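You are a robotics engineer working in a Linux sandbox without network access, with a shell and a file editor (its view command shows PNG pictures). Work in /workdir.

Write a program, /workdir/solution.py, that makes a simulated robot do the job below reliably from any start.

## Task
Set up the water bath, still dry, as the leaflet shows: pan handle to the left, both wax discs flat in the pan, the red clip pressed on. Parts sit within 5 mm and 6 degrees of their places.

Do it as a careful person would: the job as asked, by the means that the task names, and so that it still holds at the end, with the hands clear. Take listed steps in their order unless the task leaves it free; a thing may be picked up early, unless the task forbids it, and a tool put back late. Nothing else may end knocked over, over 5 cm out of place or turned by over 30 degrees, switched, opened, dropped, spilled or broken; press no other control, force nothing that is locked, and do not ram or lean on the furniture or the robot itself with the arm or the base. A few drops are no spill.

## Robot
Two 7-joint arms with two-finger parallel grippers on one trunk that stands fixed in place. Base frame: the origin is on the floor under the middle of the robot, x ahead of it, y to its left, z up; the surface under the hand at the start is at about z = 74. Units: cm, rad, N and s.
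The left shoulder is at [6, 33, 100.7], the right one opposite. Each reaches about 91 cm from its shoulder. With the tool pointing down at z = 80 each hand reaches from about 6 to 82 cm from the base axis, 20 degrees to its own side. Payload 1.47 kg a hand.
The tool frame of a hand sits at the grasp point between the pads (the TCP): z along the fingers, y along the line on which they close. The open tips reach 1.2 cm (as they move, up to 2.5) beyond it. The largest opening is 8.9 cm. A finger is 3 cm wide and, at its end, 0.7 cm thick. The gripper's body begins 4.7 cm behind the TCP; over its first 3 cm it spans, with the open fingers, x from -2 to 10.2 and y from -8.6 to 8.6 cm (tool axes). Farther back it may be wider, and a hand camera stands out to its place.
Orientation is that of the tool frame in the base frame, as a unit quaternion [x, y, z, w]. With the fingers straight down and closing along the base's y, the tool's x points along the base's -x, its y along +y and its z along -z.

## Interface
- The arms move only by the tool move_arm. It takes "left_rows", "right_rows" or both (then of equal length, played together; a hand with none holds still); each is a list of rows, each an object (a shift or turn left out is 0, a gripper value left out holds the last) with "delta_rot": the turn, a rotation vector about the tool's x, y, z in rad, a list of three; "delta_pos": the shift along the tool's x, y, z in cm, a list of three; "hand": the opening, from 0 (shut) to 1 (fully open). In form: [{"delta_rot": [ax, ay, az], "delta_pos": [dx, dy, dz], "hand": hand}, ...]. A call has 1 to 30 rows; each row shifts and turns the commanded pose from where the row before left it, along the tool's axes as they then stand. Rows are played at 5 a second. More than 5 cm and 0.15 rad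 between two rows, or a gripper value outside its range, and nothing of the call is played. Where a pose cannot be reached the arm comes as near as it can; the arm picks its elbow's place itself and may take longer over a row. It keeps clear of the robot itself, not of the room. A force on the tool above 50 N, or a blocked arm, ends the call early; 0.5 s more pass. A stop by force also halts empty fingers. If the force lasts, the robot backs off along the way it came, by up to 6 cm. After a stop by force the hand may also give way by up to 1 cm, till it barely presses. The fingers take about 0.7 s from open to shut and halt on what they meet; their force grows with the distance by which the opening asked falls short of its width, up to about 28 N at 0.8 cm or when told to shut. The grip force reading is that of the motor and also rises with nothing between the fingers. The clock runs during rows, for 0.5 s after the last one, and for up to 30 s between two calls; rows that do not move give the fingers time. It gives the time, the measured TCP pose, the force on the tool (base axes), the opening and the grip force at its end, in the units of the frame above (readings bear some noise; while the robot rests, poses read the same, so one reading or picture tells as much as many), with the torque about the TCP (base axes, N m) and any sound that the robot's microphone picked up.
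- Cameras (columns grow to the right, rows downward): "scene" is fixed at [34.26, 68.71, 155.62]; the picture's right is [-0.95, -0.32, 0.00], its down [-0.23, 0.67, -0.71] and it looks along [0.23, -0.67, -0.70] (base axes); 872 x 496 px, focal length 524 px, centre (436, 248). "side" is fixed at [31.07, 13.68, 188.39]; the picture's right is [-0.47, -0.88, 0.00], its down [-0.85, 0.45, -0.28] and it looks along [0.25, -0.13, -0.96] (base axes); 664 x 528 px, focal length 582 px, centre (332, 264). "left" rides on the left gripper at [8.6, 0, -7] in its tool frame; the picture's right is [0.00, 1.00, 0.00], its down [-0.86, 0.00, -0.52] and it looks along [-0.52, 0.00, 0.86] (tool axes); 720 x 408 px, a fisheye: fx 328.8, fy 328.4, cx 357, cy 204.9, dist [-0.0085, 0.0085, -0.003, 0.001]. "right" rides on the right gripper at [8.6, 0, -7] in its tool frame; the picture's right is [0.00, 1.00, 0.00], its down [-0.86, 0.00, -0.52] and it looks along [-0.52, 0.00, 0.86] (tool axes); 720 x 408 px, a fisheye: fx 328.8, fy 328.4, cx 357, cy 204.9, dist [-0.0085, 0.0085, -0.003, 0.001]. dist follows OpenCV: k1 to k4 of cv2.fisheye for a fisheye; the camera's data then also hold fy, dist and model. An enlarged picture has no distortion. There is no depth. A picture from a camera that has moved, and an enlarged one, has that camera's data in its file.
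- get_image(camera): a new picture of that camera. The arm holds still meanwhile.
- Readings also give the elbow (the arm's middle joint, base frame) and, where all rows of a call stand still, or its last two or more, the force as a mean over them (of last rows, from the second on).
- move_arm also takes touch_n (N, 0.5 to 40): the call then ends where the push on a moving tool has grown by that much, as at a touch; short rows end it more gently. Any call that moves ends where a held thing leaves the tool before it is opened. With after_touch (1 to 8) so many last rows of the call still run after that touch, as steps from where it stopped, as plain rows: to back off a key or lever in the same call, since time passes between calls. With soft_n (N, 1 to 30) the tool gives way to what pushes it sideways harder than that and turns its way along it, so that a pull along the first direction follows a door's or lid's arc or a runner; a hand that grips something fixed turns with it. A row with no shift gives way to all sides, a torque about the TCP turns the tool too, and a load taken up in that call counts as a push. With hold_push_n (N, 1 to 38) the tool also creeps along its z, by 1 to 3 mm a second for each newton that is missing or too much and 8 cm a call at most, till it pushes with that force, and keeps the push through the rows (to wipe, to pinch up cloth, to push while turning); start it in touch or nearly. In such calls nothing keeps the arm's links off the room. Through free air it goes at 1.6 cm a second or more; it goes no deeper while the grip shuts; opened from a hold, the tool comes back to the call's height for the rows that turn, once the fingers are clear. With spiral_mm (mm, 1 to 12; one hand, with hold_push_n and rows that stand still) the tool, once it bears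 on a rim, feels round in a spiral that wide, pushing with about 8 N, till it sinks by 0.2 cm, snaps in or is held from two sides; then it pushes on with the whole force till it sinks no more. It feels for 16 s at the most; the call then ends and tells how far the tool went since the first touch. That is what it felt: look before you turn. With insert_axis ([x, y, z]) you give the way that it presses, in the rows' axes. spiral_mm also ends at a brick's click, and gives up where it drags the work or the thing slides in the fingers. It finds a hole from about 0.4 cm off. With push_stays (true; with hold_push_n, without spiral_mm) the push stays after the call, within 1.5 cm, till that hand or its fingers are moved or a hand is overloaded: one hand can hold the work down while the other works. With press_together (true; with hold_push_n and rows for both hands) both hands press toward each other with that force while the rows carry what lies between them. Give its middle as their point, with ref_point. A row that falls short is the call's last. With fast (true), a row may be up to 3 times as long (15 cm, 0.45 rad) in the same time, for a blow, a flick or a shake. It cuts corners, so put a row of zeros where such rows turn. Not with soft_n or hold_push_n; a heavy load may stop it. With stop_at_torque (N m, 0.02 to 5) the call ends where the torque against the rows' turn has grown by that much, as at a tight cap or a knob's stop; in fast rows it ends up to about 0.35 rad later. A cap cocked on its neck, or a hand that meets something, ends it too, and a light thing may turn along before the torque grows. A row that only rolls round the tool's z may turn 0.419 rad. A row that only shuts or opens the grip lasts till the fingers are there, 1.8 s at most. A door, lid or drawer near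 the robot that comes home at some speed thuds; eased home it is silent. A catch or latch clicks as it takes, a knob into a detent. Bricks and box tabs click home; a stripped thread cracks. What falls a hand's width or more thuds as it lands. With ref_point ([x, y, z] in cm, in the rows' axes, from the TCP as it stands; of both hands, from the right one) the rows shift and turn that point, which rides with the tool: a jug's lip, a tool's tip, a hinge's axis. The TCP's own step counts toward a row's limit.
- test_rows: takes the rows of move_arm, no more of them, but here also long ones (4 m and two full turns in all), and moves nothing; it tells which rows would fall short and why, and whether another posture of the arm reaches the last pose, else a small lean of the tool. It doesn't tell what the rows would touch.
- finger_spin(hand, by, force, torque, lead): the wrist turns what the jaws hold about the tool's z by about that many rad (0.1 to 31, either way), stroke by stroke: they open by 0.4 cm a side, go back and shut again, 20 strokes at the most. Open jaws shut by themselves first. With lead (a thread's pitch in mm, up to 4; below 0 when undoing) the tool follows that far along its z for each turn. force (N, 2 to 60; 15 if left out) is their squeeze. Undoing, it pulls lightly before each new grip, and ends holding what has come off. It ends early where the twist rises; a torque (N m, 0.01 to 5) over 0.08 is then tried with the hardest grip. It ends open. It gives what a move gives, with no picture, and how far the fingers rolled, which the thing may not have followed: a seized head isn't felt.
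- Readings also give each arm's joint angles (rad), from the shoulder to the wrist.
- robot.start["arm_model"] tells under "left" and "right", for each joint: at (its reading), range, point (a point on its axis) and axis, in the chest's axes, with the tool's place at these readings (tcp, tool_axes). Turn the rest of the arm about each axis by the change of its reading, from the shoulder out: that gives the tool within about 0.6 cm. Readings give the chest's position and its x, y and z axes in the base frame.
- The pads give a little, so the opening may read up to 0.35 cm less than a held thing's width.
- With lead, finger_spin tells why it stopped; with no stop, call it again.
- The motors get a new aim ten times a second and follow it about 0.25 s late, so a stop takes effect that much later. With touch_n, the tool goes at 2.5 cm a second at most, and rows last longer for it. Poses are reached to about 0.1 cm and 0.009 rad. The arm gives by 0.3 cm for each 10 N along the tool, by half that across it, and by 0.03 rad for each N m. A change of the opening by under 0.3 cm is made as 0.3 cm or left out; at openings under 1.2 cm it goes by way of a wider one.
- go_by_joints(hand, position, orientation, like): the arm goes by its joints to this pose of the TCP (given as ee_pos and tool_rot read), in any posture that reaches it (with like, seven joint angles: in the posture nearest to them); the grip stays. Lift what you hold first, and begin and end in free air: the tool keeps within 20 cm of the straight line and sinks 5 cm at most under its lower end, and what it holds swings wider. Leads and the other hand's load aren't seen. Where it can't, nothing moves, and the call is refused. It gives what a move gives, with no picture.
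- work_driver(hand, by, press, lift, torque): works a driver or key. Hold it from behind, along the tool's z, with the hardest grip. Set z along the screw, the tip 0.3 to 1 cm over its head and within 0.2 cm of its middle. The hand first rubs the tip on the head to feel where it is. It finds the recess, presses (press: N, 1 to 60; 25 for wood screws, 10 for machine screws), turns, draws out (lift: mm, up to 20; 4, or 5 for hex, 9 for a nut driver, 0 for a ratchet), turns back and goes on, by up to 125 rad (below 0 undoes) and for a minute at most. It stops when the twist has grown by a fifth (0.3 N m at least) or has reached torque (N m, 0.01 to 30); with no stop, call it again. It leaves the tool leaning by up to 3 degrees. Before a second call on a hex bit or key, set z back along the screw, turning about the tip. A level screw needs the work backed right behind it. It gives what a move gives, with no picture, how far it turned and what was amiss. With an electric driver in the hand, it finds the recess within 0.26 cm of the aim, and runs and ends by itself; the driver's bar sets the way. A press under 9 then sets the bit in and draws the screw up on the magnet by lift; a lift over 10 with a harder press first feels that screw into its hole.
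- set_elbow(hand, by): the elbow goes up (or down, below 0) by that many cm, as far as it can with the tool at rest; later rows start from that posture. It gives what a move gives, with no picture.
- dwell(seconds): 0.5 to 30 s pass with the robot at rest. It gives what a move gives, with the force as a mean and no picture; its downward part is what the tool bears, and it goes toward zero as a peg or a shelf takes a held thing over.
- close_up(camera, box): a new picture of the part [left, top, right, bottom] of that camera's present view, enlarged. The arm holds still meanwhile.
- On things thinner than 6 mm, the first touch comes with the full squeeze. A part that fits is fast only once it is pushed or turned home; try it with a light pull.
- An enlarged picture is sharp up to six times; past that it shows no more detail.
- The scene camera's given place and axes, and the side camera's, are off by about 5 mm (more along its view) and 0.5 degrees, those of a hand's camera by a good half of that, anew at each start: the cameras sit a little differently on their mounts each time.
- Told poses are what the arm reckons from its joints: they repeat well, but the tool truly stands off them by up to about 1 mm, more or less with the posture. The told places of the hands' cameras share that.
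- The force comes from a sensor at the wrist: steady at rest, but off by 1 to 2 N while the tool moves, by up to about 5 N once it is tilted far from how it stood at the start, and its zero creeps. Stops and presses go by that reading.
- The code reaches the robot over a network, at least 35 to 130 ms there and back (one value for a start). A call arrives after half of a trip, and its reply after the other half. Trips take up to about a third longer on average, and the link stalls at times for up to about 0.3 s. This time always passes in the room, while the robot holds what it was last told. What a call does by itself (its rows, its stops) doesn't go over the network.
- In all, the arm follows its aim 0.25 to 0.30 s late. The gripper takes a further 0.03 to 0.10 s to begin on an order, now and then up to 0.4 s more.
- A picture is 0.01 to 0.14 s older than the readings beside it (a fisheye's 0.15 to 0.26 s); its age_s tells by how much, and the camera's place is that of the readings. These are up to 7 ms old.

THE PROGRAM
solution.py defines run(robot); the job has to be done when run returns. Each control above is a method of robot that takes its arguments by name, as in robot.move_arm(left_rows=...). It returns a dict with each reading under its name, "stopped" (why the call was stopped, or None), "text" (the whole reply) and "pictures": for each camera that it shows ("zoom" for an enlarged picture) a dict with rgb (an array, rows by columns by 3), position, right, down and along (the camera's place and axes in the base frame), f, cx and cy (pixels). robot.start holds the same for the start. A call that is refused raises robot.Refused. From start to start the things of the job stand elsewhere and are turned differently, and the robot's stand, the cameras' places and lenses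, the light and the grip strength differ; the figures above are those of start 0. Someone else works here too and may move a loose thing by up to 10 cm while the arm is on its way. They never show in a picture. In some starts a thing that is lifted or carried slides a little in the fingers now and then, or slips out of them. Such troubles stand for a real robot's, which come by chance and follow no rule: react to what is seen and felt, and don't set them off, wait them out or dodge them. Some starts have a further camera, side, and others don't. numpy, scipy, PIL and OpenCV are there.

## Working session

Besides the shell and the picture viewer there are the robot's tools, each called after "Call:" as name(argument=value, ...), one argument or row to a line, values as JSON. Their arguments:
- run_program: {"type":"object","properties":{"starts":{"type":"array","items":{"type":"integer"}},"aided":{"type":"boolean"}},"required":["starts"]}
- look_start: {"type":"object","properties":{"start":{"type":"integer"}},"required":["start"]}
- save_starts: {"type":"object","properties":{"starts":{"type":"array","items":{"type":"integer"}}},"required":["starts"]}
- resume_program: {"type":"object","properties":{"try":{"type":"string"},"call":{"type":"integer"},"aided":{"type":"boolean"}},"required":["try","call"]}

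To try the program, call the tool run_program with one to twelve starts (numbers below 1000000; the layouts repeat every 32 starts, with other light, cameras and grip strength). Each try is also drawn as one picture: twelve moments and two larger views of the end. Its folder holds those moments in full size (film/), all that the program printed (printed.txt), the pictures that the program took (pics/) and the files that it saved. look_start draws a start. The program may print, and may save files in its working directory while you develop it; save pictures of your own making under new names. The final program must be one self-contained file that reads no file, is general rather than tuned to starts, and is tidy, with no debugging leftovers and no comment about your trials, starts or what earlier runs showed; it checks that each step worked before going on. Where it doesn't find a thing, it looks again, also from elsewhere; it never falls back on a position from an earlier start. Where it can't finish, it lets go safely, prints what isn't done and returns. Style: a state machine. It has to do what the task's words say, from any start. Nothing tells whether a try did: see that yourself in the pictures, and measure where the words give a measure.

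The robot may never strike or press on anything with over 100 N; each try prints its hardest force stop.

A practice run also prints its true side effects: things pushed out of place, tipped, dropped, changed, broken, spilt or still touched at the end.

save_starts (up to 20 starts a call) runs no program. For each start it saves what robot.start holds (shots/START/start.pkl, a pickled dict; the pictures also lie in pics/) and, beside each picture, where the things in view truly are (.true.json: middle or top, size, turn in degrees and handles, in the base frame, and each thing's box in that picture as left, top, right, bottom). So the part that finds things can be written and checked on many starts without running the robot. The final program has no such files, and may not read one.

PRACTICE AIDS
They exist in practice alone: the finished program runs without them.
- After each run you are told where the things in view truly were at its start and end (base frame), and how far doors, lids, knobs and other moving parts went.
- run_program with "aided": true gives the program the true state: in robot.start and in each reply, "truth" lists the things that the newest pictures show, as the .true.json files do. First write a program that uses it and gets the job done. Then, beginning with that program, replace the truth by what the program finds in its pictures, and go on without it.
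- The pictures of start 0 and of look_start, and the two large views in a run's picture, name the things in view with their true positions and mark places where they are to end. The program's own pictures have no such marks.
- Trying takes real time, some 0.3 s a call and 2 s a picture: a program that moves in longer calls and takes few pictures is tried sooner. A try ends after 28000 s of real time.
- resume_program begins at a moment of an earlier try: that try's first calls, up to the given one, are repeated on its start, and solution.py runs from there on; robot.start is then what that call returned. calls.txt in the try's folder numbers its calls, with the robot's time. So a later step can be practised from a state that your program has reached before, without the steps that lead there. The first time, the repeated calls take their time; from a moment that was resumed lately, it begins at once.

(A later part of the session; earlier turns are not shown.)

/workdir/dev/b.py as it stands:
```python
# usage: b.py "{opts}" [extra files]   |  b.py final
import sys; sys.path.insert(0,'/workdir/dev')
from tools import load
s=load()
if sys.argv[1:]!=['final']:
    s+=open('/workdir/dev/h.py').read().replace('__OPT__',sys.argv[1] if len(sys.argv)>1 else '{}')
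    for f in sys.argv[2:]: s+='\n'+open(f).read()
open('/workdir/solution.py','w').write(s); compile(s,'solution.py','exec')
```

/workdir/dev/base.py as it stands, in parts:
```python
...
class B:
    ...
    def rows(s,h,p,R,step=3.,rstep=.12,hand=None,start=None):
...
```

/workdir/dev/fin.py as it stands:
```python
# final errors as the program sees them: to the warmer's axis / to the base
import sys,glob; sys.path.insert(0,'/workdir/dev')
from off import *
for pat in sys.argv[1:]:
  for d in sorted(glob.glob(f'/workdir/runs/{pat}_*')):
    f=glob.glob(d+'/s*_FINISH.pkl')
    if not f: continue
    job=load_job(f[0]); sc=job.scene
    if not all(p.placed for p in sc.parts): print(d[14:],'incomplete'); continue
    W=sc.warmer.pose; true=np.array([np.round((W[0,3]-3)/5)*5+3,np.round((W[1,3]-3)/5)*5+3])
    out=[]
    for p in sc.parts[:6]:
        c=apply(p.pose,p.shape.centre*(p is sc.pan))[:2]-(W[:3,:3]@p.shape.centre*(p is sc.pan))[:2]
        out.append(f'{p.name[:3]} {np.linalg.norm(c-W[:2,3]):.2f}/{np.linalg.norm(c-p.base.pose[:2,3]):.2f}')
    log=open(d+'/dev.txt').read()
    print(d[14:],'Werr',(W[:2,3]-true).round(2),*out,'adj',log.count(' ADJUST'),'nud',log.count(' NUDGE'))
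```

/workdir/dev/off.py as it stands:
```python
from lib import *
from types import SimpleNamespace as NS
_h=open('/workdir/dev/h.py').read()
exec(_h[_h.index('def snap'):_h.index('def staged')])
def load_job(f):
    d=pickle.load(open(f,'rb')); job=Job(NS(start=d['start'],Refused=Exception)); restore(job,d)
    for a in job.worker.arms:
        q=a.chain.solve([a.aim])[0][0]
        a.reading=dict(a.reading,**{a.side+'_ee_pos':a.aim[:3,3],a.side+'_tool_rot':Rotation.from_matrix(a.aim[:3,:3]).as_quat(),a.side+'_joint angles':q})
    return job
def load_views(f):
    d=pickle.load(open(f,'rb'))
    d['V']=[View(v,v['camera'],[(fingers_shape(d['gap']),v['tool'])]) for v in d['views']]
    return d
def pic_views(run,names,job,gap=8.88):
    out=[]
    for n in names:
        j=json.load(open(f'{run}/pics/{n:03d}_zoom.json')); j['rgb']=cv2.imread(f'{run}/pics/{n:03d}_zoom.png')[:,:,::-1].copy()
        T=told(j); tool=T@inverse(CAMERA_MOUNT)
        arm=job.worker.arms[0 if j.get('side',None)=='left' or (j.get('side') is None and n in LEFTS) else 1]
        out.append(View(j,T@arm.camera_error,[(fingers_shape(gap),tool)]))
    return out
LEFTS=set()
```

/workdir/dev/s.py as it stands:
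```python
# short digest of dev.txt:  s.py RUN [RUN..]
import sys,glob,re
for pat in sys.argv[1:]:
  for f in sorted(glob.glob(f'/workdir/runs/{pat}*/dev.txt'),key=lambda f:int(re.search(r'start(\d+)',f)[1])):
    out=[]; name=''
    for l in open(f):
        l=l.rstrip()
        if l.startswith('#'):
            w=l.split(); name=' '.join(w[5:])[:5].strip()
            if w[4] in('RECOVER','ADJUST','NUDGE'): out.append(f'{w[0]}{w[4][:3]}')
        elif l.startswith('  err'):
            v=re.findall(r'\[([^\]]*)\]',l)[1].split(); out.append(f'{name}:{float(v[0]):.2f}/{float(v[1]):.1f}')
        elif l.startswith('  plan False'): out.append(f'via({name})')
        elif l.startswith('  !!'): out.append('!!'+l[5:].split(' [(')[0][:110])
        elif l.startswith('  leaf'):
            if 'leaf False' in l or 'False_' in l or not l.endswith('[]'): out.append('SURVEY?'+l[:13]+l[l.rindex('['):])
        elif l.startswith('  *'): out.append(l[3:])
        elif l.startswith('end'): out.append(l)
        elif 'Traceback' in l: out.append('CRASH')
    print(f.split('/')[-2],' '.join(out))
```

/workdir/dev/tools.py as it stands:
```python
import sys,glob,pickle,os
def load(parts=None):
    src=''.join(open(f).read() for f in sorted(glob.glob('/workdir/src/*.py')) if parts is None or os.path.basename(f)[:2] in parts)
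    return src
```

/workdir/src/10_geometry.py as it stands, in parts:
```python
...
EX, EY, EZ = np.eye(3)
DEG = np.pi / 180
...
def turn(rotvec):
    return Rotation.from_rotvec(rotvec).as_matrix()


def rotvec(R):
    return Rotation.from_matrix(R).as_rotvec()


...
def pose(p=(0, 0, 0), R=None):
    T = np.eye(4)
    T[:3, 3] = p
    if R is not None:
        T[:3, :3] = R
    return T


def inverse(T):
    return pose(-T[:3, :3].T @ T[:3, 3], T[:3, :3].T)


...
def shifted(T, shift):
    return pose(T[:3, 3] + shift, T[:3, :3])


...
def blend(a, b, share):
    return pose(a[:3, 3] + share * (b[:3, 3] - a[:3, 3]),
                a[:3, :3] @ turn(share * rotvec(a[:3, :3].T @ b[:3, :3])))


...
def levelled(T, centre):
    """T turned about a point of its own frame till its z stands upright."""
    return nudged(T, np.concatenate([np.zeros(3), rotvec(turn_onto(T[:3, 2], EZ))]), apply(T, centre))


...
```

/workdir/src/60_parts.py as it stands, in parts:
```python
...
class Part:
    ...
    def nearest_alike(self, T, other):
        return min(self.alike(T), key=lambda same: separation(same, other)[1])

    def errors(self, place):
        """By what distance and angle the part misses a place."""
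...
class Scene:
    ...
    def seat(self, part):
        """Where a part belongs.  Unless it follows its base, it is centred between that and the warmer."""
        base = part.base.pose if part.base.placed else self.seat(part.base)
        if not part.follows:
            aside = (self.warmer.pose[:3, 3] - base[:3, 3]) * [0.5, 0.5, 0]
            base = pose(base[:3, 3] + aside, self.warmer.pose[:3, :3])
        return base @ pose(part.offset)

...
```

```bash
cd /workdir; cp -r src tmp/src_bak7; grep -n "def levelled" -A8 src/10_geometry.py; grep -n "def blend" -A6 src/10_geometry.py; python3 - <<'E'
import sys; sys.path.insert(0,'dev'); from ed import sub
sub('50','''        """Rows that lead the commanded pose through the targets, with the pose after each."""
''','''        """Rows that lead the commanded pose through the targets, with the pose after each.  The robot
        takes shifts in whole tenths of a millimetre, so each row makes up for the rounding of the last."""
''')
sub('50','''                poses.append(blend(first, target, k / count))
                change, last = inverse(last) @ poses[-1], poses[-1]
                rows.append({"delta_pos": change[:3, 3].tolist(),
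                             "delta_rot": rotvec(change[:3, :3]).tolist()})
''','''                change = inverse(last) @ blend(first, target, k / count)
                shift, twist = change[:3, 3].round(2), rotvec(change[:3, :3]).round(4)
                last = last @ pose(shift, turn(twist))
                rows.append({"delta_pos": shift.tolist(), "delta_rot": twist.tolist()})
                poses.append(last)
''')
sub('60','''    def seat(self, part):
        """Where a part belongs.  Unless it follows its base, it is centred between that and the warmer."""
        base = part.base.pose if part.base.placed else self.seat(part.base)
        if not part.follows:
            aside = (self.warmer.pose[:3, 3] - base[:3, 3]) * [0.5, 0.5, 0]
            base = pose(base[:3, 3] + aside, self.warmer.pose[:3, :3])
        return base @ pose(part.offset)
''','''    def seat(self, part, share=0.5):
        """Where a part belongs.  Unless it follows its base, it is lined up a `share` of the way
        from that to the warmer."""
        base = part.base.pose if part.base.placed else self.seat(part.base)
        if not part.follows:
            axis = shifted(self.warmer.pose, (base[2, 3] - self.board_level) * EZ)
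            base = blend(levelled(part.base.nearest_alike(base, axis), np.zeros(3)), axis, share)
        return base @ pose(part.offset)
''')
sub('60','''        distance, angle = part.errors(self.seat(part))
        return distance < most_distance and angle < most_angle
''','''        """Whether a part is well lined up with both its base and the warmer."""
        return np.all(np.less([part.errors(self.seat(part, share)) for share in (0, 1)], (most_distance, most_angle)))
''')
sub('90','(0.27, 2.5 * DEG), (0.42, 4.5 * DEG)','(0.3, 2.8 * DEG), (0.42, 4.5 * DEG)')
E
cat dev/sim.py | head -40
```

```text
83:def levelled(T, centre):
84-    """T turned about a point of its own frame till its z stands upright."""
85-    return nudged(T, np.concatenate([np.zeros(3), rotvec(turn_onto(T[:3, 2], EZ))]), apply(T, centre))
86-
87-
88-def ring_points(count):
89-    a = np.arange(count) * 2 * np.pi / count
90-    return np.stack([np.cos(a), np.sin(a), 0 * a], axis=1)
91-
65:def blend(a, b, share):
66-    return pose(a[:3, 3] + share * (b[:3, 3] - a[:3, 3]),
67-                a[:3, :3] @ turn(share * rotvec(a[:3, :3].T @ b[:3, :3])))
68-
69-
70-def separation(a, b):
71-    """The distance and the angle between two poses."""
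# planner-only simulation on synthetic layouts:  sim.py first last
import os; os.environ['OMP_NUM_THREADS']=os.environ['OPENBLAS_NUM_THREADS']='1'
import sys,time,glob,traceback; sys.path.insert(0,'/workdir/dev')
from off import *
import lib
cv2.setNumThreads(1)
BASES=[sorted(glob.glob(d+'/s*_CHOOSE.pkl'))[0] for d in ['runs/030_start0','runs/030_start3','runs/036_start1','runs/036_start2','runs/036_start4','runs/036_start6','runs/036_start7','runs/036_start8']]
def setr(a,T,gap=None):
    q=a.chain.solve([T],[a.joints])[0][0]; q[2]*=0.5
    a.reading=dict(a.reading,**{a.side+'_ee_pos':T[:3,3],a.side+'_tool_rot':Rotation.from_matrix(T[:3,:3]).as_quat(),a.side+'_joint angles':q}); a.aim=T
    if gap is not None: a.reading[a.side+'_finger_gap']=gap
def move(a,targets,step=0,turn_step=0,gap=None,**o):
    for T in targets: setr(a,T,gap)
Arm.move=move; Arm.set_gap=lambda a,g:setr(a,a.aim,g); Arm.squeeze=lambda a,w:(setr(a,a.aim,w),True)[1]
Arm.rest=Arm.raise_elbow=lambda a:None
def gbj(a,T): setr(a,T); a.reading[a.side+'_joint angles']=a.chain.solve([T])[0][0]
Arm.go_by_joints=gbj; Arm.look=lambda a,p=None:NS(eye=(a.tool@CAMERA_MOUNT)[:3,3])
Part.fit=lambda s,starts,*a,**k:Fit(starts[0],1.0,100,[1.0]); Part.settled=lambda s,f,*a:f
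Worker.glance=lambda s,p:0.0
def mg(s): s.held.pose=s.arm.tool@inverse(s.grip.tool)
Worker.measure_grip=mg; Worker.push_home=lambda s:True; Worker.survey=lambda s,thorough:None
def ft(s,target,way,slow=.8):
    if s.held:
        T=target@inverse(s.grip.tool); target=shifted(target,(s.scene.board_level-apply(T,s.held.shape.outline)[:,2].min())*EZ)
    s.arm.move([target]); return slow>1 and not(s.held is None and slow<1)
Worker.feel_towards=ft
def low(s,hold,beyond): s.arm.move([shifted(hold.tool,max(-beyond,0)*EZ)])
Worker.lower=low
def layout(seed,tight=0.6):
    rng=np.random.default_rng(seed); job=load_job(BASES[seed%len(BASES)]); sc=job.scene; W=sc.warmer.pose
    small=[sc.thermometer,sc.clip,*sc.discs]
    for p in small: p.pose=None
    for p in [sc.pot,sc.trivet,sc.collar,sc.pan]+small:
        old=p.pose
        while True:
            R=turn(rng.uniform(0,7)*EZ)@p.looks.stances[0]
            if p in small: a=rng.uniform(0,2*np.pi); c=rng.uniform(13.5,21)*np.array([np.cos(a),np.sin(a),0])
            else: c=apply(inverse(W)@old,p.shape.centre)*[1,1,0]+rng.uniform(-3,3,3)*[1,1,0]
            T=W@pose(c-R@p.shape.centre*[1,1,0]-(p.shape.outline@R[2]).min()*EZ,R)
            if -17<c[1]<14.5 and clearance(p.shape,T,sc.things(p),4)>(tight if p in small else 1.5): p.pose=T; break
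```

```bash
cd /workdir; python3 dev/b.py "{}"; cp solution.py tmp/sol_045.py
```

```text
(no output)
```

Call:
run_program(
  starts=[81,82,83,84,96,97,98,99,100,101,102,103],
)

```text
start 81: the program ran to its end; ended at 889 s after 479 calls; force stops 0; side effects: none; picture: runs/045_start81/film.png
truly, at the start (base frame, cm): enamel pot middle [70.6, 41.9, 78.3], turned 176.0 degrees; trivet middle [52.3, 42.4, 76.1], turned -69.0 degrees; steam collar middle [71.7, -23.1, 76.7], turned -178.0 degrees; melting pan middle [51.4, -36.3, 77.7], turned 55.0 degrees; wax disc middle [47.7, 19.7, 76.1], turned 22.0 degrees; wax disc middle [65.8, 23.0, 76.1], turned 172.0 degrees; dial thermometer middle [54.2, -6.8, 77.2], turned 123.0 degrees; thermometer clip middle [67.3, -3.6, 76.4], turned -93.0 degrees; wax warmer middle [62.4, 8.0, 78.2], turned -90.0 degrees; yellow work board middle [62.0, 8.0, 76.9], turned -90.0 degrees
truly, at the end (base frame, cm): enamel pot middle [62.9, 8.0, 84.1], turned -90.0 degrees; trivet middle [63.0, 6.7, 82.3], turned -90.0 degrees; steam collar middle [62.9, 8.0, 87.8], turned -90.0 degrees; melting pan middle [62.9, 12.8, 88.2], turned -89.0 degrees; wax disc middle [63.0, 8.0, 84.3], turned 24.0 degrees; wax disc middle [63.1, 8.0, 85.9], turned 123.0 degrees; dial thermometer middle [63.0, 5.2, 91.7], turned -169.0 degrees; thermometer clip middle [63.0, 4.3, 92.8], turned -90.0 degrees
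The water bath is set up.

start 82: the program ran to its end; ended at 833 s after 450 calls; force stops 0; side effects: none; picture: runs/045_start82/film.png
truly, at the start (base frame, cm): enamel pot middle [74.8, 29.1, 78.3], turned -157.0 degrees; trivet middle [47.2, 31.6, 76.0], turned -171.0 degrees; steam collar middle [69.0, -37.4, 76.7], turned 108.0 degrees; melting pan middle [52.5, -32.2, 80.4], turned -90.0 degrees; wax disc middle [53.2, 11.1, 76.1], turned -45.0 degrees; wax disc middle [72.9, 7.6, 76.1], turned 57.0 degrees; dial thermometer middle [74.6, -2.2, 77.2], turned 27.0 degrees; thermometer clip middle [54.6, -18.5, 76.4], turned 68.0 degrees; wax warmer middle [62.4, -7.0, 78.2], turned -90.0 degrees; yellow work board middle [62.0, -7.0, 76.9], turned -90.0 degrees
truly, at the end (base frame, cm): enamel pot middle [63.1, -6.9, 84.1], turned 90.0 degrees; trivet middle [64.3, -6.2, 82.3], turned 30.0 degrees; steam collar middle [63.1, -6.8, 87.8], turned 90.0 degrees; melting pan middle [63.1, -2.0, 88.2], turned -90.0 degrees; wax disc middle [63.1, -6.9, 84.3], turned -15.0 degrees; wax disc middle [63.0, -7.1, 85.9], turned 41.0 degrees; dial thermometer middle [63.0, -9.7, 91.7], turned -11.0 degrees; thermometer clip middle [63.1, -10.6, 92.8], turned -90.0 degrees
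The water bath is set up.

start 83: the program ran to its end; ended at 909 s after 505 calls; force stops 0; side effects: none; picture: runs/045_start83/film.png
truly, at the start (base frame, cm): enamel pot middle [72.1, 27.2, 78.3], turned 176.0 degrees; trivet middle [55.9, 34.1, 76.1], turned -174.0 degrees; steam collar middle [75.0, -27.2, 76.7], turned 85.0 degrees; melting pan middle [59.0, -23.3, 80.4], turned -83.0 degrees; wax disc middle [54.3, 10.7, 76.1], turned -157.0 degrees; wax disc middle [68.0, 12.5, 76.1], turned -90.0 degrees; dial thermometer middle [75.4, 10.8, 77.2], turned 71.0 degrees; thermometer clip middle [74.4, -13.7, 76.4], turned 156.0 degrees
truly, at the end (base frame, cm): enamel pot middle [68.1, -2.0, 84.1], turned 90.0 degrees; trivet middle [68.1, -3.4, 82.3], turned -90.0 degrees; steam collar middle [68.1, -1.9, 87.8], turned 89.0 degrees; melting pan middle [68.1, 2.9, 88.2], turned -91.0 degrees; wax disc middle [68.1, -2.2, 85.9], turned 103.0 degrees; wax disc middle [68.1, -2.1, 84.3], turned -42.0 degrees; dial thermometer middle [68.1, -4.8, 91.7], turned 2.0 degrees; thermometer clip middle [68.1, -5.6, 92.8], turned -91.0 degrees
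The water bath is set up.

start 84: the program ran to its end; ended at 1039 s after 593 calls; force stops 0; side effects: none; picture: runs/045_start84/film.png
truly, at the start (base frame, cm): enamel pot middle [69.4, 48.3, 78.3], turned -139.0 degrees; trivet middle [48.6, 41.6, 76.1], turned -29.0 degrees; steam collar middle [69.0, -15.5, 76.7], turned -90.0 degrees; melting pan middle [49.5, -15.6, 80.4], turned 52.0 degrees; wax disc middle [53.5, 27.5, 76.1], turned -90.0 degrees; wax disc middle [72.9, 25.6, 76.1], turned 1.0 degrees; dial thermometer middle [74.5, 8.7, 77.2], turned 52.0 degrees; thermometer clip middle [61.3, -1.0, 76.4], turned 100.0 degrees; wax warmer middle [62.4, 13.0, 78.2], turned -90.0 degrees
truly, at the end (base frame, cm): enamel pot middle [63.1, 13.0, 84.1], turned 90.0 degrees; trivet middle [61.9, 13.7, 82.3], turned 150.0 degrees; steam collar middle [63.1, 13.0, 87.8], turned -90.0 degrees; melting pan middle [63.0, 17.8, 88.2], turned -88.0 degrees; wax disc middle [63.1, 12.9, 84.3], turned -134.0 degrees; wax disc middle [63.1, 13.1, 85.9], turned -45.0 degrees; dial thermometer middle [63.3, 10.1, 91.7], turned -5.0 degrees; thermometer clip middle [63.3, 9.3, 92.8], turned -88.0 degrees
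place: the clip catches on its way down
The water bath is set up.

start 96: the program ran to its end; ended at 824 s after 457 calls; force stops 0; side effects: none; picture: runs/045_start96/film.png
truly, at the start (base frame, cm): enamel pot middle [67.9, 28.0, 78.3], turned 167.0 degrees; trivet middle [50.5, 28.6, 76.1], turned 93.0 degrees; steam collar middle [71.1, -41.2, 76.7], turned -77.0 degrees; melting pan middle [53.5, -40.2, 80.4], turned -83.0 degrees; wax disc middle [49.2, 10.5, 76.1], turned -114.0 degrees; wax disc middle [62.2, 10.4, 76.1], turned 8.0 degrees; dial thermometer middle [54.1, -20.8, 77.2], turned 48.0 degrees; thermometer clip middle [62.6, -22.7, 76.4], turned -18.0 degrees; wax warmer middle [62.4, -7.0, 78.2], turned -90.0 degrees; yellow work board middle [62.0, -7.0, 76.9], turned -90.0 degrees
truly, at the end (base frame, cm): enamel pot middle [63.1, -7.0, 84.1], turned -90.0 degrees; trivet middle [63.1, -8.4, 82.3], turned -90.0 degrees; steam collar middle [63.1, -7.1, 87.8], turned -89.0 degrees; melting pan middle [63.0, -2.5, 88.2], turned -89.0 degrees; wax disc middle [63.1, -7.3, 84.3], turned -158.0 degrees; wax disc middle [63.1, -7.5, 85.9], turned 89.0 degrees; dial thermometer middle [63.2, -10.2, 91.7], turned 20.0 degrees; thermometer clip middle [63.2, -11.1, 92.8], turned -90.0 degrees
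The water bath is set up.

start 97: the program ran to its end; ended at 1035 s after 527 calls; force stops 0; side effects: none; picture: runs/045_start97/film.png
truly, at the start (base frame, cm): enamel pot middle [73.2, 42.2, 78.3], turned 148.0 degrees; trivet middle [51.7, 42.1, 76.1], turned 29.0 degrees; steam collar middle [73.2, -27.1, 76.7], turned -65.0 degrees; melting pan middle [52.5, -17.2, 80.4], turned -90.0 degrees; wax disc middle [55.7, 24.9, 76.1], turned -4.0 degrees; wax disc middle [63.0, 22.5, 76.1], turned -90.0 degrees; dial thermometer middle [74.0, 17.9, 77.2], turned -12.0 degrees; thermometer clip middle [74.7, -9.8, 76.4], turned 177.0 degrees; wax warmer middle [62.4, 8.0, 78.2], turned -90.0 degrees; yellow work board middle [62.0, 8.0, 76.9], turned -90.0 degrees
truly, at the end (base frame, cm): enamel pot middle [63.0, 8.0, 84.1], turned 90.0 degrees; trivet middle [64.2, 8.7, 82.3], turned 30.0 degrees; steam collar middle [62.9, 8.1, 87.8], turned -90.0 degrees; melting pan middle [63.0, 12.7, 88.2], turned -91.0 degrees; wax disc middle [63.0, 8.1, 84.3], turned -53.0 degrees; wax disc middle [63.0, 8.1, 85.9], turned 89.0 degrees; dial thermometer middle [62.9, 5.0, 91.7], turned 13.0 degrees; thermometer clip middle [62.9, 4.2, 92.8], turned -91.0 degrees
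pick: the thermometer is not where it was
The water bath is set up.

start 98: the program ran to its end; ended at 918 s after 498 calls; force stops 0; side effects: none; picture: runs/045_start98/film.png
truly, at the start (base frame, cm): enamel pot middle [73.2, 41.7, 78.3], turned 170.0 degrees; trivet middle [54.0, 41.3, 76.1], turned -140.0 degrees; steam collar middle [77.2, -25.5, 76.7], turned -151.0 degrees; melting pan middle [55.0, -22.5, 80.4], turned 7.0 degrees; wax disc middle [51.3, 9.8, 76.1], turned -71.0 degrees; wax disc middle [59.9, 22.9, 76.1], turned 3.0 degrees; dial thermometer middle [74.5, 27.0, 77.2], turned 53.0 degrees; thermometer clip middle [65.2, -5.2, 76.4], turned 17.0 degrees; wax warmer middle [67.4, 8.0, 78.2], turned -90.0 degrees; yellow work board middle [67.0, 8.0, 76.9], turned -90.0 degrees
truly, at the end (base frame, cm): enamel pot middle [68.0, 8.1, 84.1], turned 90.0 degrees; trivet middle [68.0, 6.7, 82.3], turned -89.0 degrees; steam collar middle [68.0, 8.0, 87.8], turned -90.0 degrees; melting pan middle [68.1, 12.9, 88.2], turned -91.0 degrees; wax disc middle [68.0, 8.0, 84.3], turned 107.0 degrees; wax disc middle [67.9, 8.1, 85.9], turned -41.0 degrees; dial thermometer middle [68.0, 5.2, 91.7], turned 3.0 degrees; thermometer clip middle [67.9, 4.4, 92.8], turned -92.0 degrees
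The water bath is set up.

start 99: the program ran to its end; ended at 844 s after 468 calls; force stops 0; side effects: none; picture: runs/045_start99/film.png
truly, at the start (base frame, cm): enamel pot middle [75.9, 37.0, 78.3], turned -147.0 degrees; trivet middle [50.0, 41.1, 76.1], turned 138.0 degrees; steam collar middle [69.2, -33.6, 76.7], turned -180.0 degrees; melting pan middle [49.4, -25.5, 80.4], turned 17.0 degrees; wax disc middle [52.3, 16.8, 76.1], turned -63.0 degrees; wax disc middle [72.1, 16.9, 76.1], turned -61.0 degrees; dial thermometer middle [48.8, 0.2, 77.2], turned 91.0 degrees; thermometer clip middle [54.8, -7.9, 76.4], turned 7.0 degrees; wax warmer middle [62.4, 3.0, 78.2], turned -90.0 degrees; yellow work board middle [62.0, 3.0, 76.9], turned -90.0 degrees
truly, at the end (base frame, cm): enamel pot middle [63.1, 3.0, 84.1], turned -90.0 degrees; trivet middle [62.0, 3.8, 82.3], turned 150.0 degrees; steam collar middle [63.1, 3.1, 87.8], turned -90.0 degrees; melting pan middle [63.2, 8.0, 88.2], turned -90.0 degrees; wax disc middle [63.1, 3.0, 84.3], turned 154.0 degrees; wax disc middle [63.1, 3.1, 85.9], turned 34.0 degrees; dial thermometer middle [63.2, 0.3, 91.7], turned -26.0 degrees; thermometer clip middle [63.2, -0.6, 92.8], turned -91.0 degrees
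The water bath is set up.

start 100: the program ran to its end; ended at 886 s after 490 calls; force stops 0; side effects: none; picture: runs/045_start100/film.png
truly, at the start (base frame, cm): enamel pot middle [69.5, 31.5, 78.3], turned 0.0 degrees; trivet middle [53.1, 41.1, 76.1], turned -146.0 degrees; steam collar middle [70.8, -30.4, 76.7], turned -38.0 degrees; melting pan middle [52.5, -22.2, 80.4], turned -90.0 degrees; wax disc middle [45.6, 20.1, 76.0], turned -88.0 degrees; wax disc middle [65.5, 16.7, 76.1], turned 35.0 degrees; dial thermometer middle [76.9, -1.3, 77.2], turned 168.0 degrees; thermometer clip middle [60.4, -11.2, 76.4], turned -66.0 degrees; wax warmer middle [62.4, 3.0, 78.2], turned -90.0 degrees; yellow work board middle [62.0, 3.0, 76.9], turned -90.0 degrees
truly, at the end (base frame, cm): enamel pot middle [63.0, 2.9, 84.1], turned 89.0 degrees; trivet middle [61.8, 3.6, 82.3], turned 150.0 degrees; steam collar middle [63.0, 2.9, 87.8], turned 90.0 degrees; melting pan middle [63.1, 7.8, 88.2], turned -90.0 degrees; wax disc middle [63.0, 2.9, 85.9], turned 124.0 degrees; wax disc middle [63.1, 2.9, 84.3], turned 32.0 degrees; dial thermometer middle [63.1, 0.0, 91.7], turned -42.0 degrees; thermometer clip middle [63.0, -0.8, 92.8], turned -91.0 degrees
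The water bath is set up.

start 101: the program ran to its end; ended at 818 s after 461 calls; force stops 0; side effects: none; picture: runs/045_start101/film.png
truly, at the start (base frame, cm): enamel pot middle [74.2, 39.9, 78.3], turned 16.0 degrees; trivet middle [46.6, 29.1, 76.1], turned -133.0 degrees; steam collar middle [69.0, -30.9, 76.7], turned -111.0 degrees; melting pan middle [52.5, -22.2, 80.4], turned -90.0 degrees; wax disc middle [51.3, 15.3, 76.1], turned -179.0 degrees; wax disc middle [72.2, 16.8, 76.1], turned -158.0 degrees; dial thermometer middle [63.5, 16.6, 77.2], turned 155.0 degrees; thermometer clip middle [54.8, -9.2, 76.4], turned -159.0 degrees; wax warmer middle [62.4, 3.0, 78.2], turned -90.0 degrees; yellow work board middle [62.0, 3.0, 76.9], turned -90.0 degrees
truly, at the end (base frame, cm): enamel pot middle [63.1, 3.0, 84.1], turned 90.0 degrees; trivet middle [64.2, 3.7, 82.3], turned 30.0 degrees; steam collar middle [63.2, 3.1, 87.8], turned -89.0 degrees; melting pan middle [63.4, 8.0, 88.2], turned -92.0 degrees; wax disc middle [63.1, 3.1, 84.3], turned 34.0 degrees; wax disc middle [63.1, 3.1, 85.9], turned -147.0 degrees; dial thermometer middle [63.2, 0.3, 91.7], turned -13.0 degrees; thermometer clip middle [63.1, -0.5, 92.8], turned -93.0 degrees
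The water bath is set up.

start 102: the program ran to its end; ended at 1039 s after 559 calls; force stops 0; side effects: none; picture: runs/045_start102/film.png
truly, at the start (base frame, cm): enamel pot middle [79.1, 47.3, 78.3], turned 92.0 degrees; trivet middle [58.0, 51.2, 76.1], turned 125.0 degrees; steam collar middle [73.3, -19.9, 76.7], turned 69.0 degrees; melting pan middle [55.4, -20.7, 80.4], turned 77.0 degrees; wax disc middle [54.0, 19.2, 76.1], turned 93.0 degrees; wax disc middle [74.5, 25.4, 76.1], turned -129.0 degrees; dial thermometer middle [70.6, 1.0, 77.2], turned -117.0 degrees; thermometer clip middle [62.8, 0.1, 76.4], turned 152.0 degrees; wax warmer middle [67.4, 13.0, 78.2], turned -90.0 degrees; yellow work board middle [67.0, 13.0, 76.9], turned -90.0 degrees
truly, at the end (base frame, cm): enamel pot middle [68.0, 13.0, 84.1], turned 90.0 degrees; trivet middle [66.8, 13.7, 82.3], turned 150.0 degrees; steam collar middle [68.0, 13.1, 87.8], turned 90.0 degrees; melting pan middle [68.0, 18.0, 88.2], turned -89.0 degrees; wax disc middle [68.2, 13.1, 85.9], turned -145.0 degrees; wax disc middle [68.1, 13.1, 84.3], turned 104.0 degrees; dial thermometer middle [68.1, 10.2, 91.7], turned -5.0 degrees; thermometer clip middle [68.1, 9.4, 92.8], turned -90.0 degrees
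pick: the fingers met something on their way to the lower wax disc
The water bath is set up.

start 103: the program ran to its end; ended at 1090 s after 587 calls; force stops 0; side effects: none; picture: runs/045_start103/film.png
truly, at the start (base frame, cm): enamel pot middle [72.2, 32.0, 78.3], turned -43.0 degrees; trivet middle [48.2, 29.5, 76.1], turned -40.0 degrees; steam collar middle [68.4, -35.4, 76.7], turned -10.0 degrees; melting pan middle [50.4, -32.2, 80.4], turned -92.0 degrees; wax disc middle [45.1, 6.5, 75.8], turned 38.0 degrees; wax disc middle [63.0, 12.5, 76.1], turned -90.0 degrees; dial thermometer middle [54.5, 13.3, 77.2], turned -84.0 degrees; thermometer clip middle [62.0, -14.5, 76.4], turned 88.0 degrees; wax warmer middle [62.4, -2.0, 78.2], turned -90.0 degrees; yellow work board middle [62.0, -2.0, 76.9], turned -90.0 degrees
truly, at the end (base frame, cm): enamel pot middle [63.0, -1.9, 84.1], turned -89.0 degrees; trivet middle [64.2, -1.2, 82.3], turned 31.0 degrees; steam collar middle [63.0, -2.0, 87.8], turned 91.0 degrees; melting pan middle [63.0, 2.8, 88.2], turned -90.0 degrees; wax disc middle [63.2, -1.9, 85.9], turned 93.0 degrees; wax disc middle [63.1, -1.9, 84.3], turned 76.0 degrees; dial thermometer middle [63.0, -4.9, 91.7], turned 56.0 degrees; thermometer clip middle [63.0, -5.8, 92.8], turned -90.0 degrees
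pick: the collar is not where it was
pick: the right arm stopped in row 6 (right hand): the held thing left the tool; the commanded pose is now the measured one
The water bath is set up.
```

```bash
cd /workdir; python3 dev/s.py 045 | cut -c1-420; python3 dev/fin.py 045
```

```text
045_start81 via(upper) via(therm) pot:0.10/0.2 trive:0.13/0.1 colla:0.09/0.0 pan:0.02/0.3 lower:0.20/0.0 upper:0.22/0.0 clip:0.16/3.2 therm:0.22/0.0  FINAL pot:0.12/0.2 tri:0.12/0.1 col:0.09/0.1 pan:0.06/0.5 low:0.21/0.0 upp:0.23/0.0 cli:0.00/0.0 the:0.10/0.0 end #479 t889 w946
045_start82 via(therm) pot:0.16/0.2 trive:0.10/0.2 colla:0.11/0.2 pan:0.17/0.3 lower:0.11/0.0 upper:0.20/0.0 clip:0.14/0.7 therm:0.12/0.0  FINAL pot:0.18/0.2 tri:0.07/0.2 col:0.18/0.4 pan:0.11/0.3 low:0.12/0.0 upp:0.19/0.0 cli:0.00/0.0 the:0.09/0.0 end #450 t833 w864
045_start83 via(lower) via(clip) via(therm) pot:0.12/0.2 trive:0.11/0.3 colla:0.22/0.7 pan:0.15/0.1 lower:0.13/0.0 upper:0.22/0.0 clip:0.12/3.1 therm:0.15/0.0  FINAL pot:0.16/0.2 tri:0.09/0.3 col:0.05/0.6 pan:0.13/0.3 low:0.16/0.0 upp:0.24/0.0 cli:0.00/0.0 the:0.03/0.0 end #505 t909 w977
045_start84 via(therm) pot:0.08/0.1 trive:0.05/0.0 colla:0.09/0.2 pan:0.11/0.1 lower:0.02/0.0 upper:0.13/0.0 !!Trouble('the clip catches on its way down') #386REC clip:0.07/0.8 therm:0.08/1.2  FINAL pot:0.10/0.1 tri:0.02/0.0 col:0.10/0.3 pan:0.18/2.1 low:0.08/0.0 upp:0.27/0.0 cli:0.00/0.0 the:0.06/1.2 end #593 t1038 w1141
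045_start96 via(clip) pot:0.13/0.3 trive:0.12/0.1 colla:0.13/0.5 pan:0.13/0.7 lower:0.18/0.0 upper:0.19/0.0 clip:0.08/2.7 therm:0.30/1.5 #455NUD  FINAL pot:0.19/0.3 tri:0.08/0.1 col:0.14/0.9 pan:0.30/0.8 low:0.15/0.0 upp:0.29/0.0 cli:0.00/0.0 the:0.04/1.5 end #457 t824 w881
045_start97 via(upper) via(clip) via(therm) !!Lost('the thermometer is not where it was') #97REC via(therm) pot:0.07/0.1 trive:0.09/0.1 colla:0.07/0.2 pan:0.09/0.5 lower:0.17/0.0 upper:0.51/0.0 #354NUD upper:0.23/0.0 clip:0.12/0.1 therm:0.13/0.0  FINAL pot:0.10/0.1 tri:0.08/0.1 col:0.08/0.1 pan:0.17/1.0 low:0.13/0.0 upp:0.20/0.0 cli:0.00/0.0 the:0.05/0.0 end #527 t1035 w1081
045_start98 via(therm) pot:0.17/0.3 trive:0.09/0.1 colla:0.19/0.0 pan:0.15/1.5 lower:0.32/0.0 upper:0.66/0.0 #281NUD upper:0.35/0.0 #296NUD upper:0.07/0.0 clip:0.23/3.1 therm:0.14/1.1  FINAL pot:0.19/0.3 tri:0.12/0.1 col:0.10/0.2 pan:0.13/1.7 low:0.07/0.0 upp:0.21/0.0 cli:0.00/0.0 the:0.10/1.2 end #498 t918 w952
045_start99 via(therm) pot:0.18/0.4 trive:0.20/0.0 colla:0.16/0.1 pan:0.14/0.1 lower:0.12/0.0 upper:0.56/0.0 #276NUD upper:0.05/0.0 clip:0.17/3.4 therm:0.10/0.0  FINAL pot:0.29/0.4 tri:0.18/0.0 col:0.16/0.2 pan:0.18/0.5 low:0.13/0.0 upp:0.06/0.0 cli:0.00/0.0 the:0.10/0.0 end #468 t844 w902
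045_start100 via(lower) via(therm) pot:0.05/0.6 trive:0.12/0.2 colla:0.09/0.3 pan:0.12/0.5 lower:0.05/0.0 upper:0.87/0.0 #301NUD upper:0.09/0.0 clip:0.13/3.0 therm:0.15/1.6  FINAL pot:0.10/0.6 tri:0.10/0.2 col:0.08/0.3 pan:0.12/0.5 low:0.06/0.0 upp:0.09/0.0 cli:0.00/0.0 the:0.04/0.0 end #490 t886 w926
045_start101 pot:0.12/0.1 trive:0.08/0.2 colla:0.16/0.3 pan:0.16/0.4 lower:0.10/0.0 upper:0.64/0.0 #272NUD upper:0.08/0.0 clip:0.14/3.6 therm:0.11/1.3  FINAL pot:0.14/0.1 tri:0.06/0.2 col:0.22/0.5 pan:0.32/2.3 low:0.07/0.0 upp:0.05/0.0 cli:0.00/0.0 the:0.05/0.0 end #461 t818 w865
045_start102 via(upper) via(therm) pot:0.03/0.4 trive:0.05/0.2 colla:0.07/0.1 pan:0.10/0.1 !!Lost('the fingers met something on their way to the lower wax disc') #249REC lower:0.38/0.0 upper:0.18/0.0 #350NUD upper:0.33/0.0 #366NUD upper:0.16/0.0 clip:0.11/2.4 therm:0.17/0.0  FINAL pot:0.09/0.4 tri:0.05/0.2 col:0.09/0.1 pan:0.08/0.7 low:0.14/0.0 upp:0.15/0.0 cli:0.00/0.0 the:0.06/0.0 end #559 t1039 w1084
045_start103 via(lower) pot:0.13/0.3 trive:0.16/0.0 !!Lost('the collar is not where it was') #146REC !!Trouble('the right arm stopped in row 6 (right hand): the held thing left the tool; the commanded pose is now  #196REC colla:0.17/0.1 pan:0.13/1.0 lower:0.01/0.0 upper:0.13/0.0 clip:0.20/3.4 therm:0.27/0.0 #542ADJ  FINAL pot:0.12/0.3 tri:0.16/0.0 col:0.09/0.2 pan:0.03/0.0 low:0.21/0.2 upp:0.30/0.0 cli:0.00/0.0 the:0
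045_start100 Werr [-0.05 -0.12] pot 0.09/0.09 tri 0.05/0.04 col 0.03/0.10 pan 0.12/0.13 low 0.08/0.00 upp 0.03/0.06 adj 0 nud 1
045_start101 Werr [0.05 0.07] pot 0.13/0.13 tri 0.09/0.04 col 0.21/0.25 pan 0.39/0.18 low 0.15/0.12 upp 0.13/0.10 adj 0 nud 1
045_start102 Werr [-0.04 -0.  ] pot 0.09/0.09 tri 0.02/0.09 col 0.06/0.13 pan 0.09/0.08 low 0.09/0.07 upp 0.15/0.13 adj 0 nud 2
045_start103 Werr [-0.02 -0.07] pot 0.05/0.05 tri 0.16/0.11 col 0.08/0.07 pan 0.04/0.04 low 0.18/0.20 upp 0.26/0.29 adj 1 nud 0
045_start81 Werr [-0.04 -0.  ] pot 0.09/0.09 tri 0.09/0.10 col 0.11/0.07 pan 0.06/0.06 low 0.19/0.08 upp 0.26/0.16 adj 0 nud 0
045_start82 Werr [-0.04  0.03] pot 0.17/0.17 tri 0.15/0.04 col 0.25/0.12 pan 0.22/0.05 low 0.22/0.04 upp 0.03/0.20 adj 0 nud 0
045_start83 Werr [0.05 0.01] pot 0.12/0.12 tri 0.07/0.07 col 0.09/0.05 pan 0.17/0.09 low 0.17/0.15 upp 0.22/0.27 adj 0 nud 0
045_start84 Werr [ 0.05 -0.  ] pot 0.09/0.09 tri 0.07/0.02 col 0.11/0.09 pan 0.17/0.22 low 0.10/0.07 upp 0.12/0.11 adj 0 nud 0
045_start96 Werr [-0.04 -0.06] pot 0.19/0.19 tri 0.14/0.05 col 0.19/0.14 pan 0.29/0.31 low 0.31/0.04 upp 0.44/0.16 adj 0 nud 1
045_start97 Werr [-0.03  0.01] pot 0.09/0.09 tri 0.05/0.05 col 0.04/0.11 pan 0.15/0.19 low 0.05/0.17 upp 0.12/0.24 adj 0 nud 1
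045_start98 Werr [-0.17 -0.05] pot 0.11/0.11 tri 0.09/0.14 col 0.01/0.12 pan 0.13/0.14 low 0.03/0.03 upp 0.12/0.09 adj 0 nud 2
045_start99 Werr [0.06 0.11] pot 0.28/0.28 tri 0.23/0.22 col 0.13/0.26 pan 0.23/0.10 low 0.20/0.13 upp 0.11/0.10 adj 0 nud 1
```

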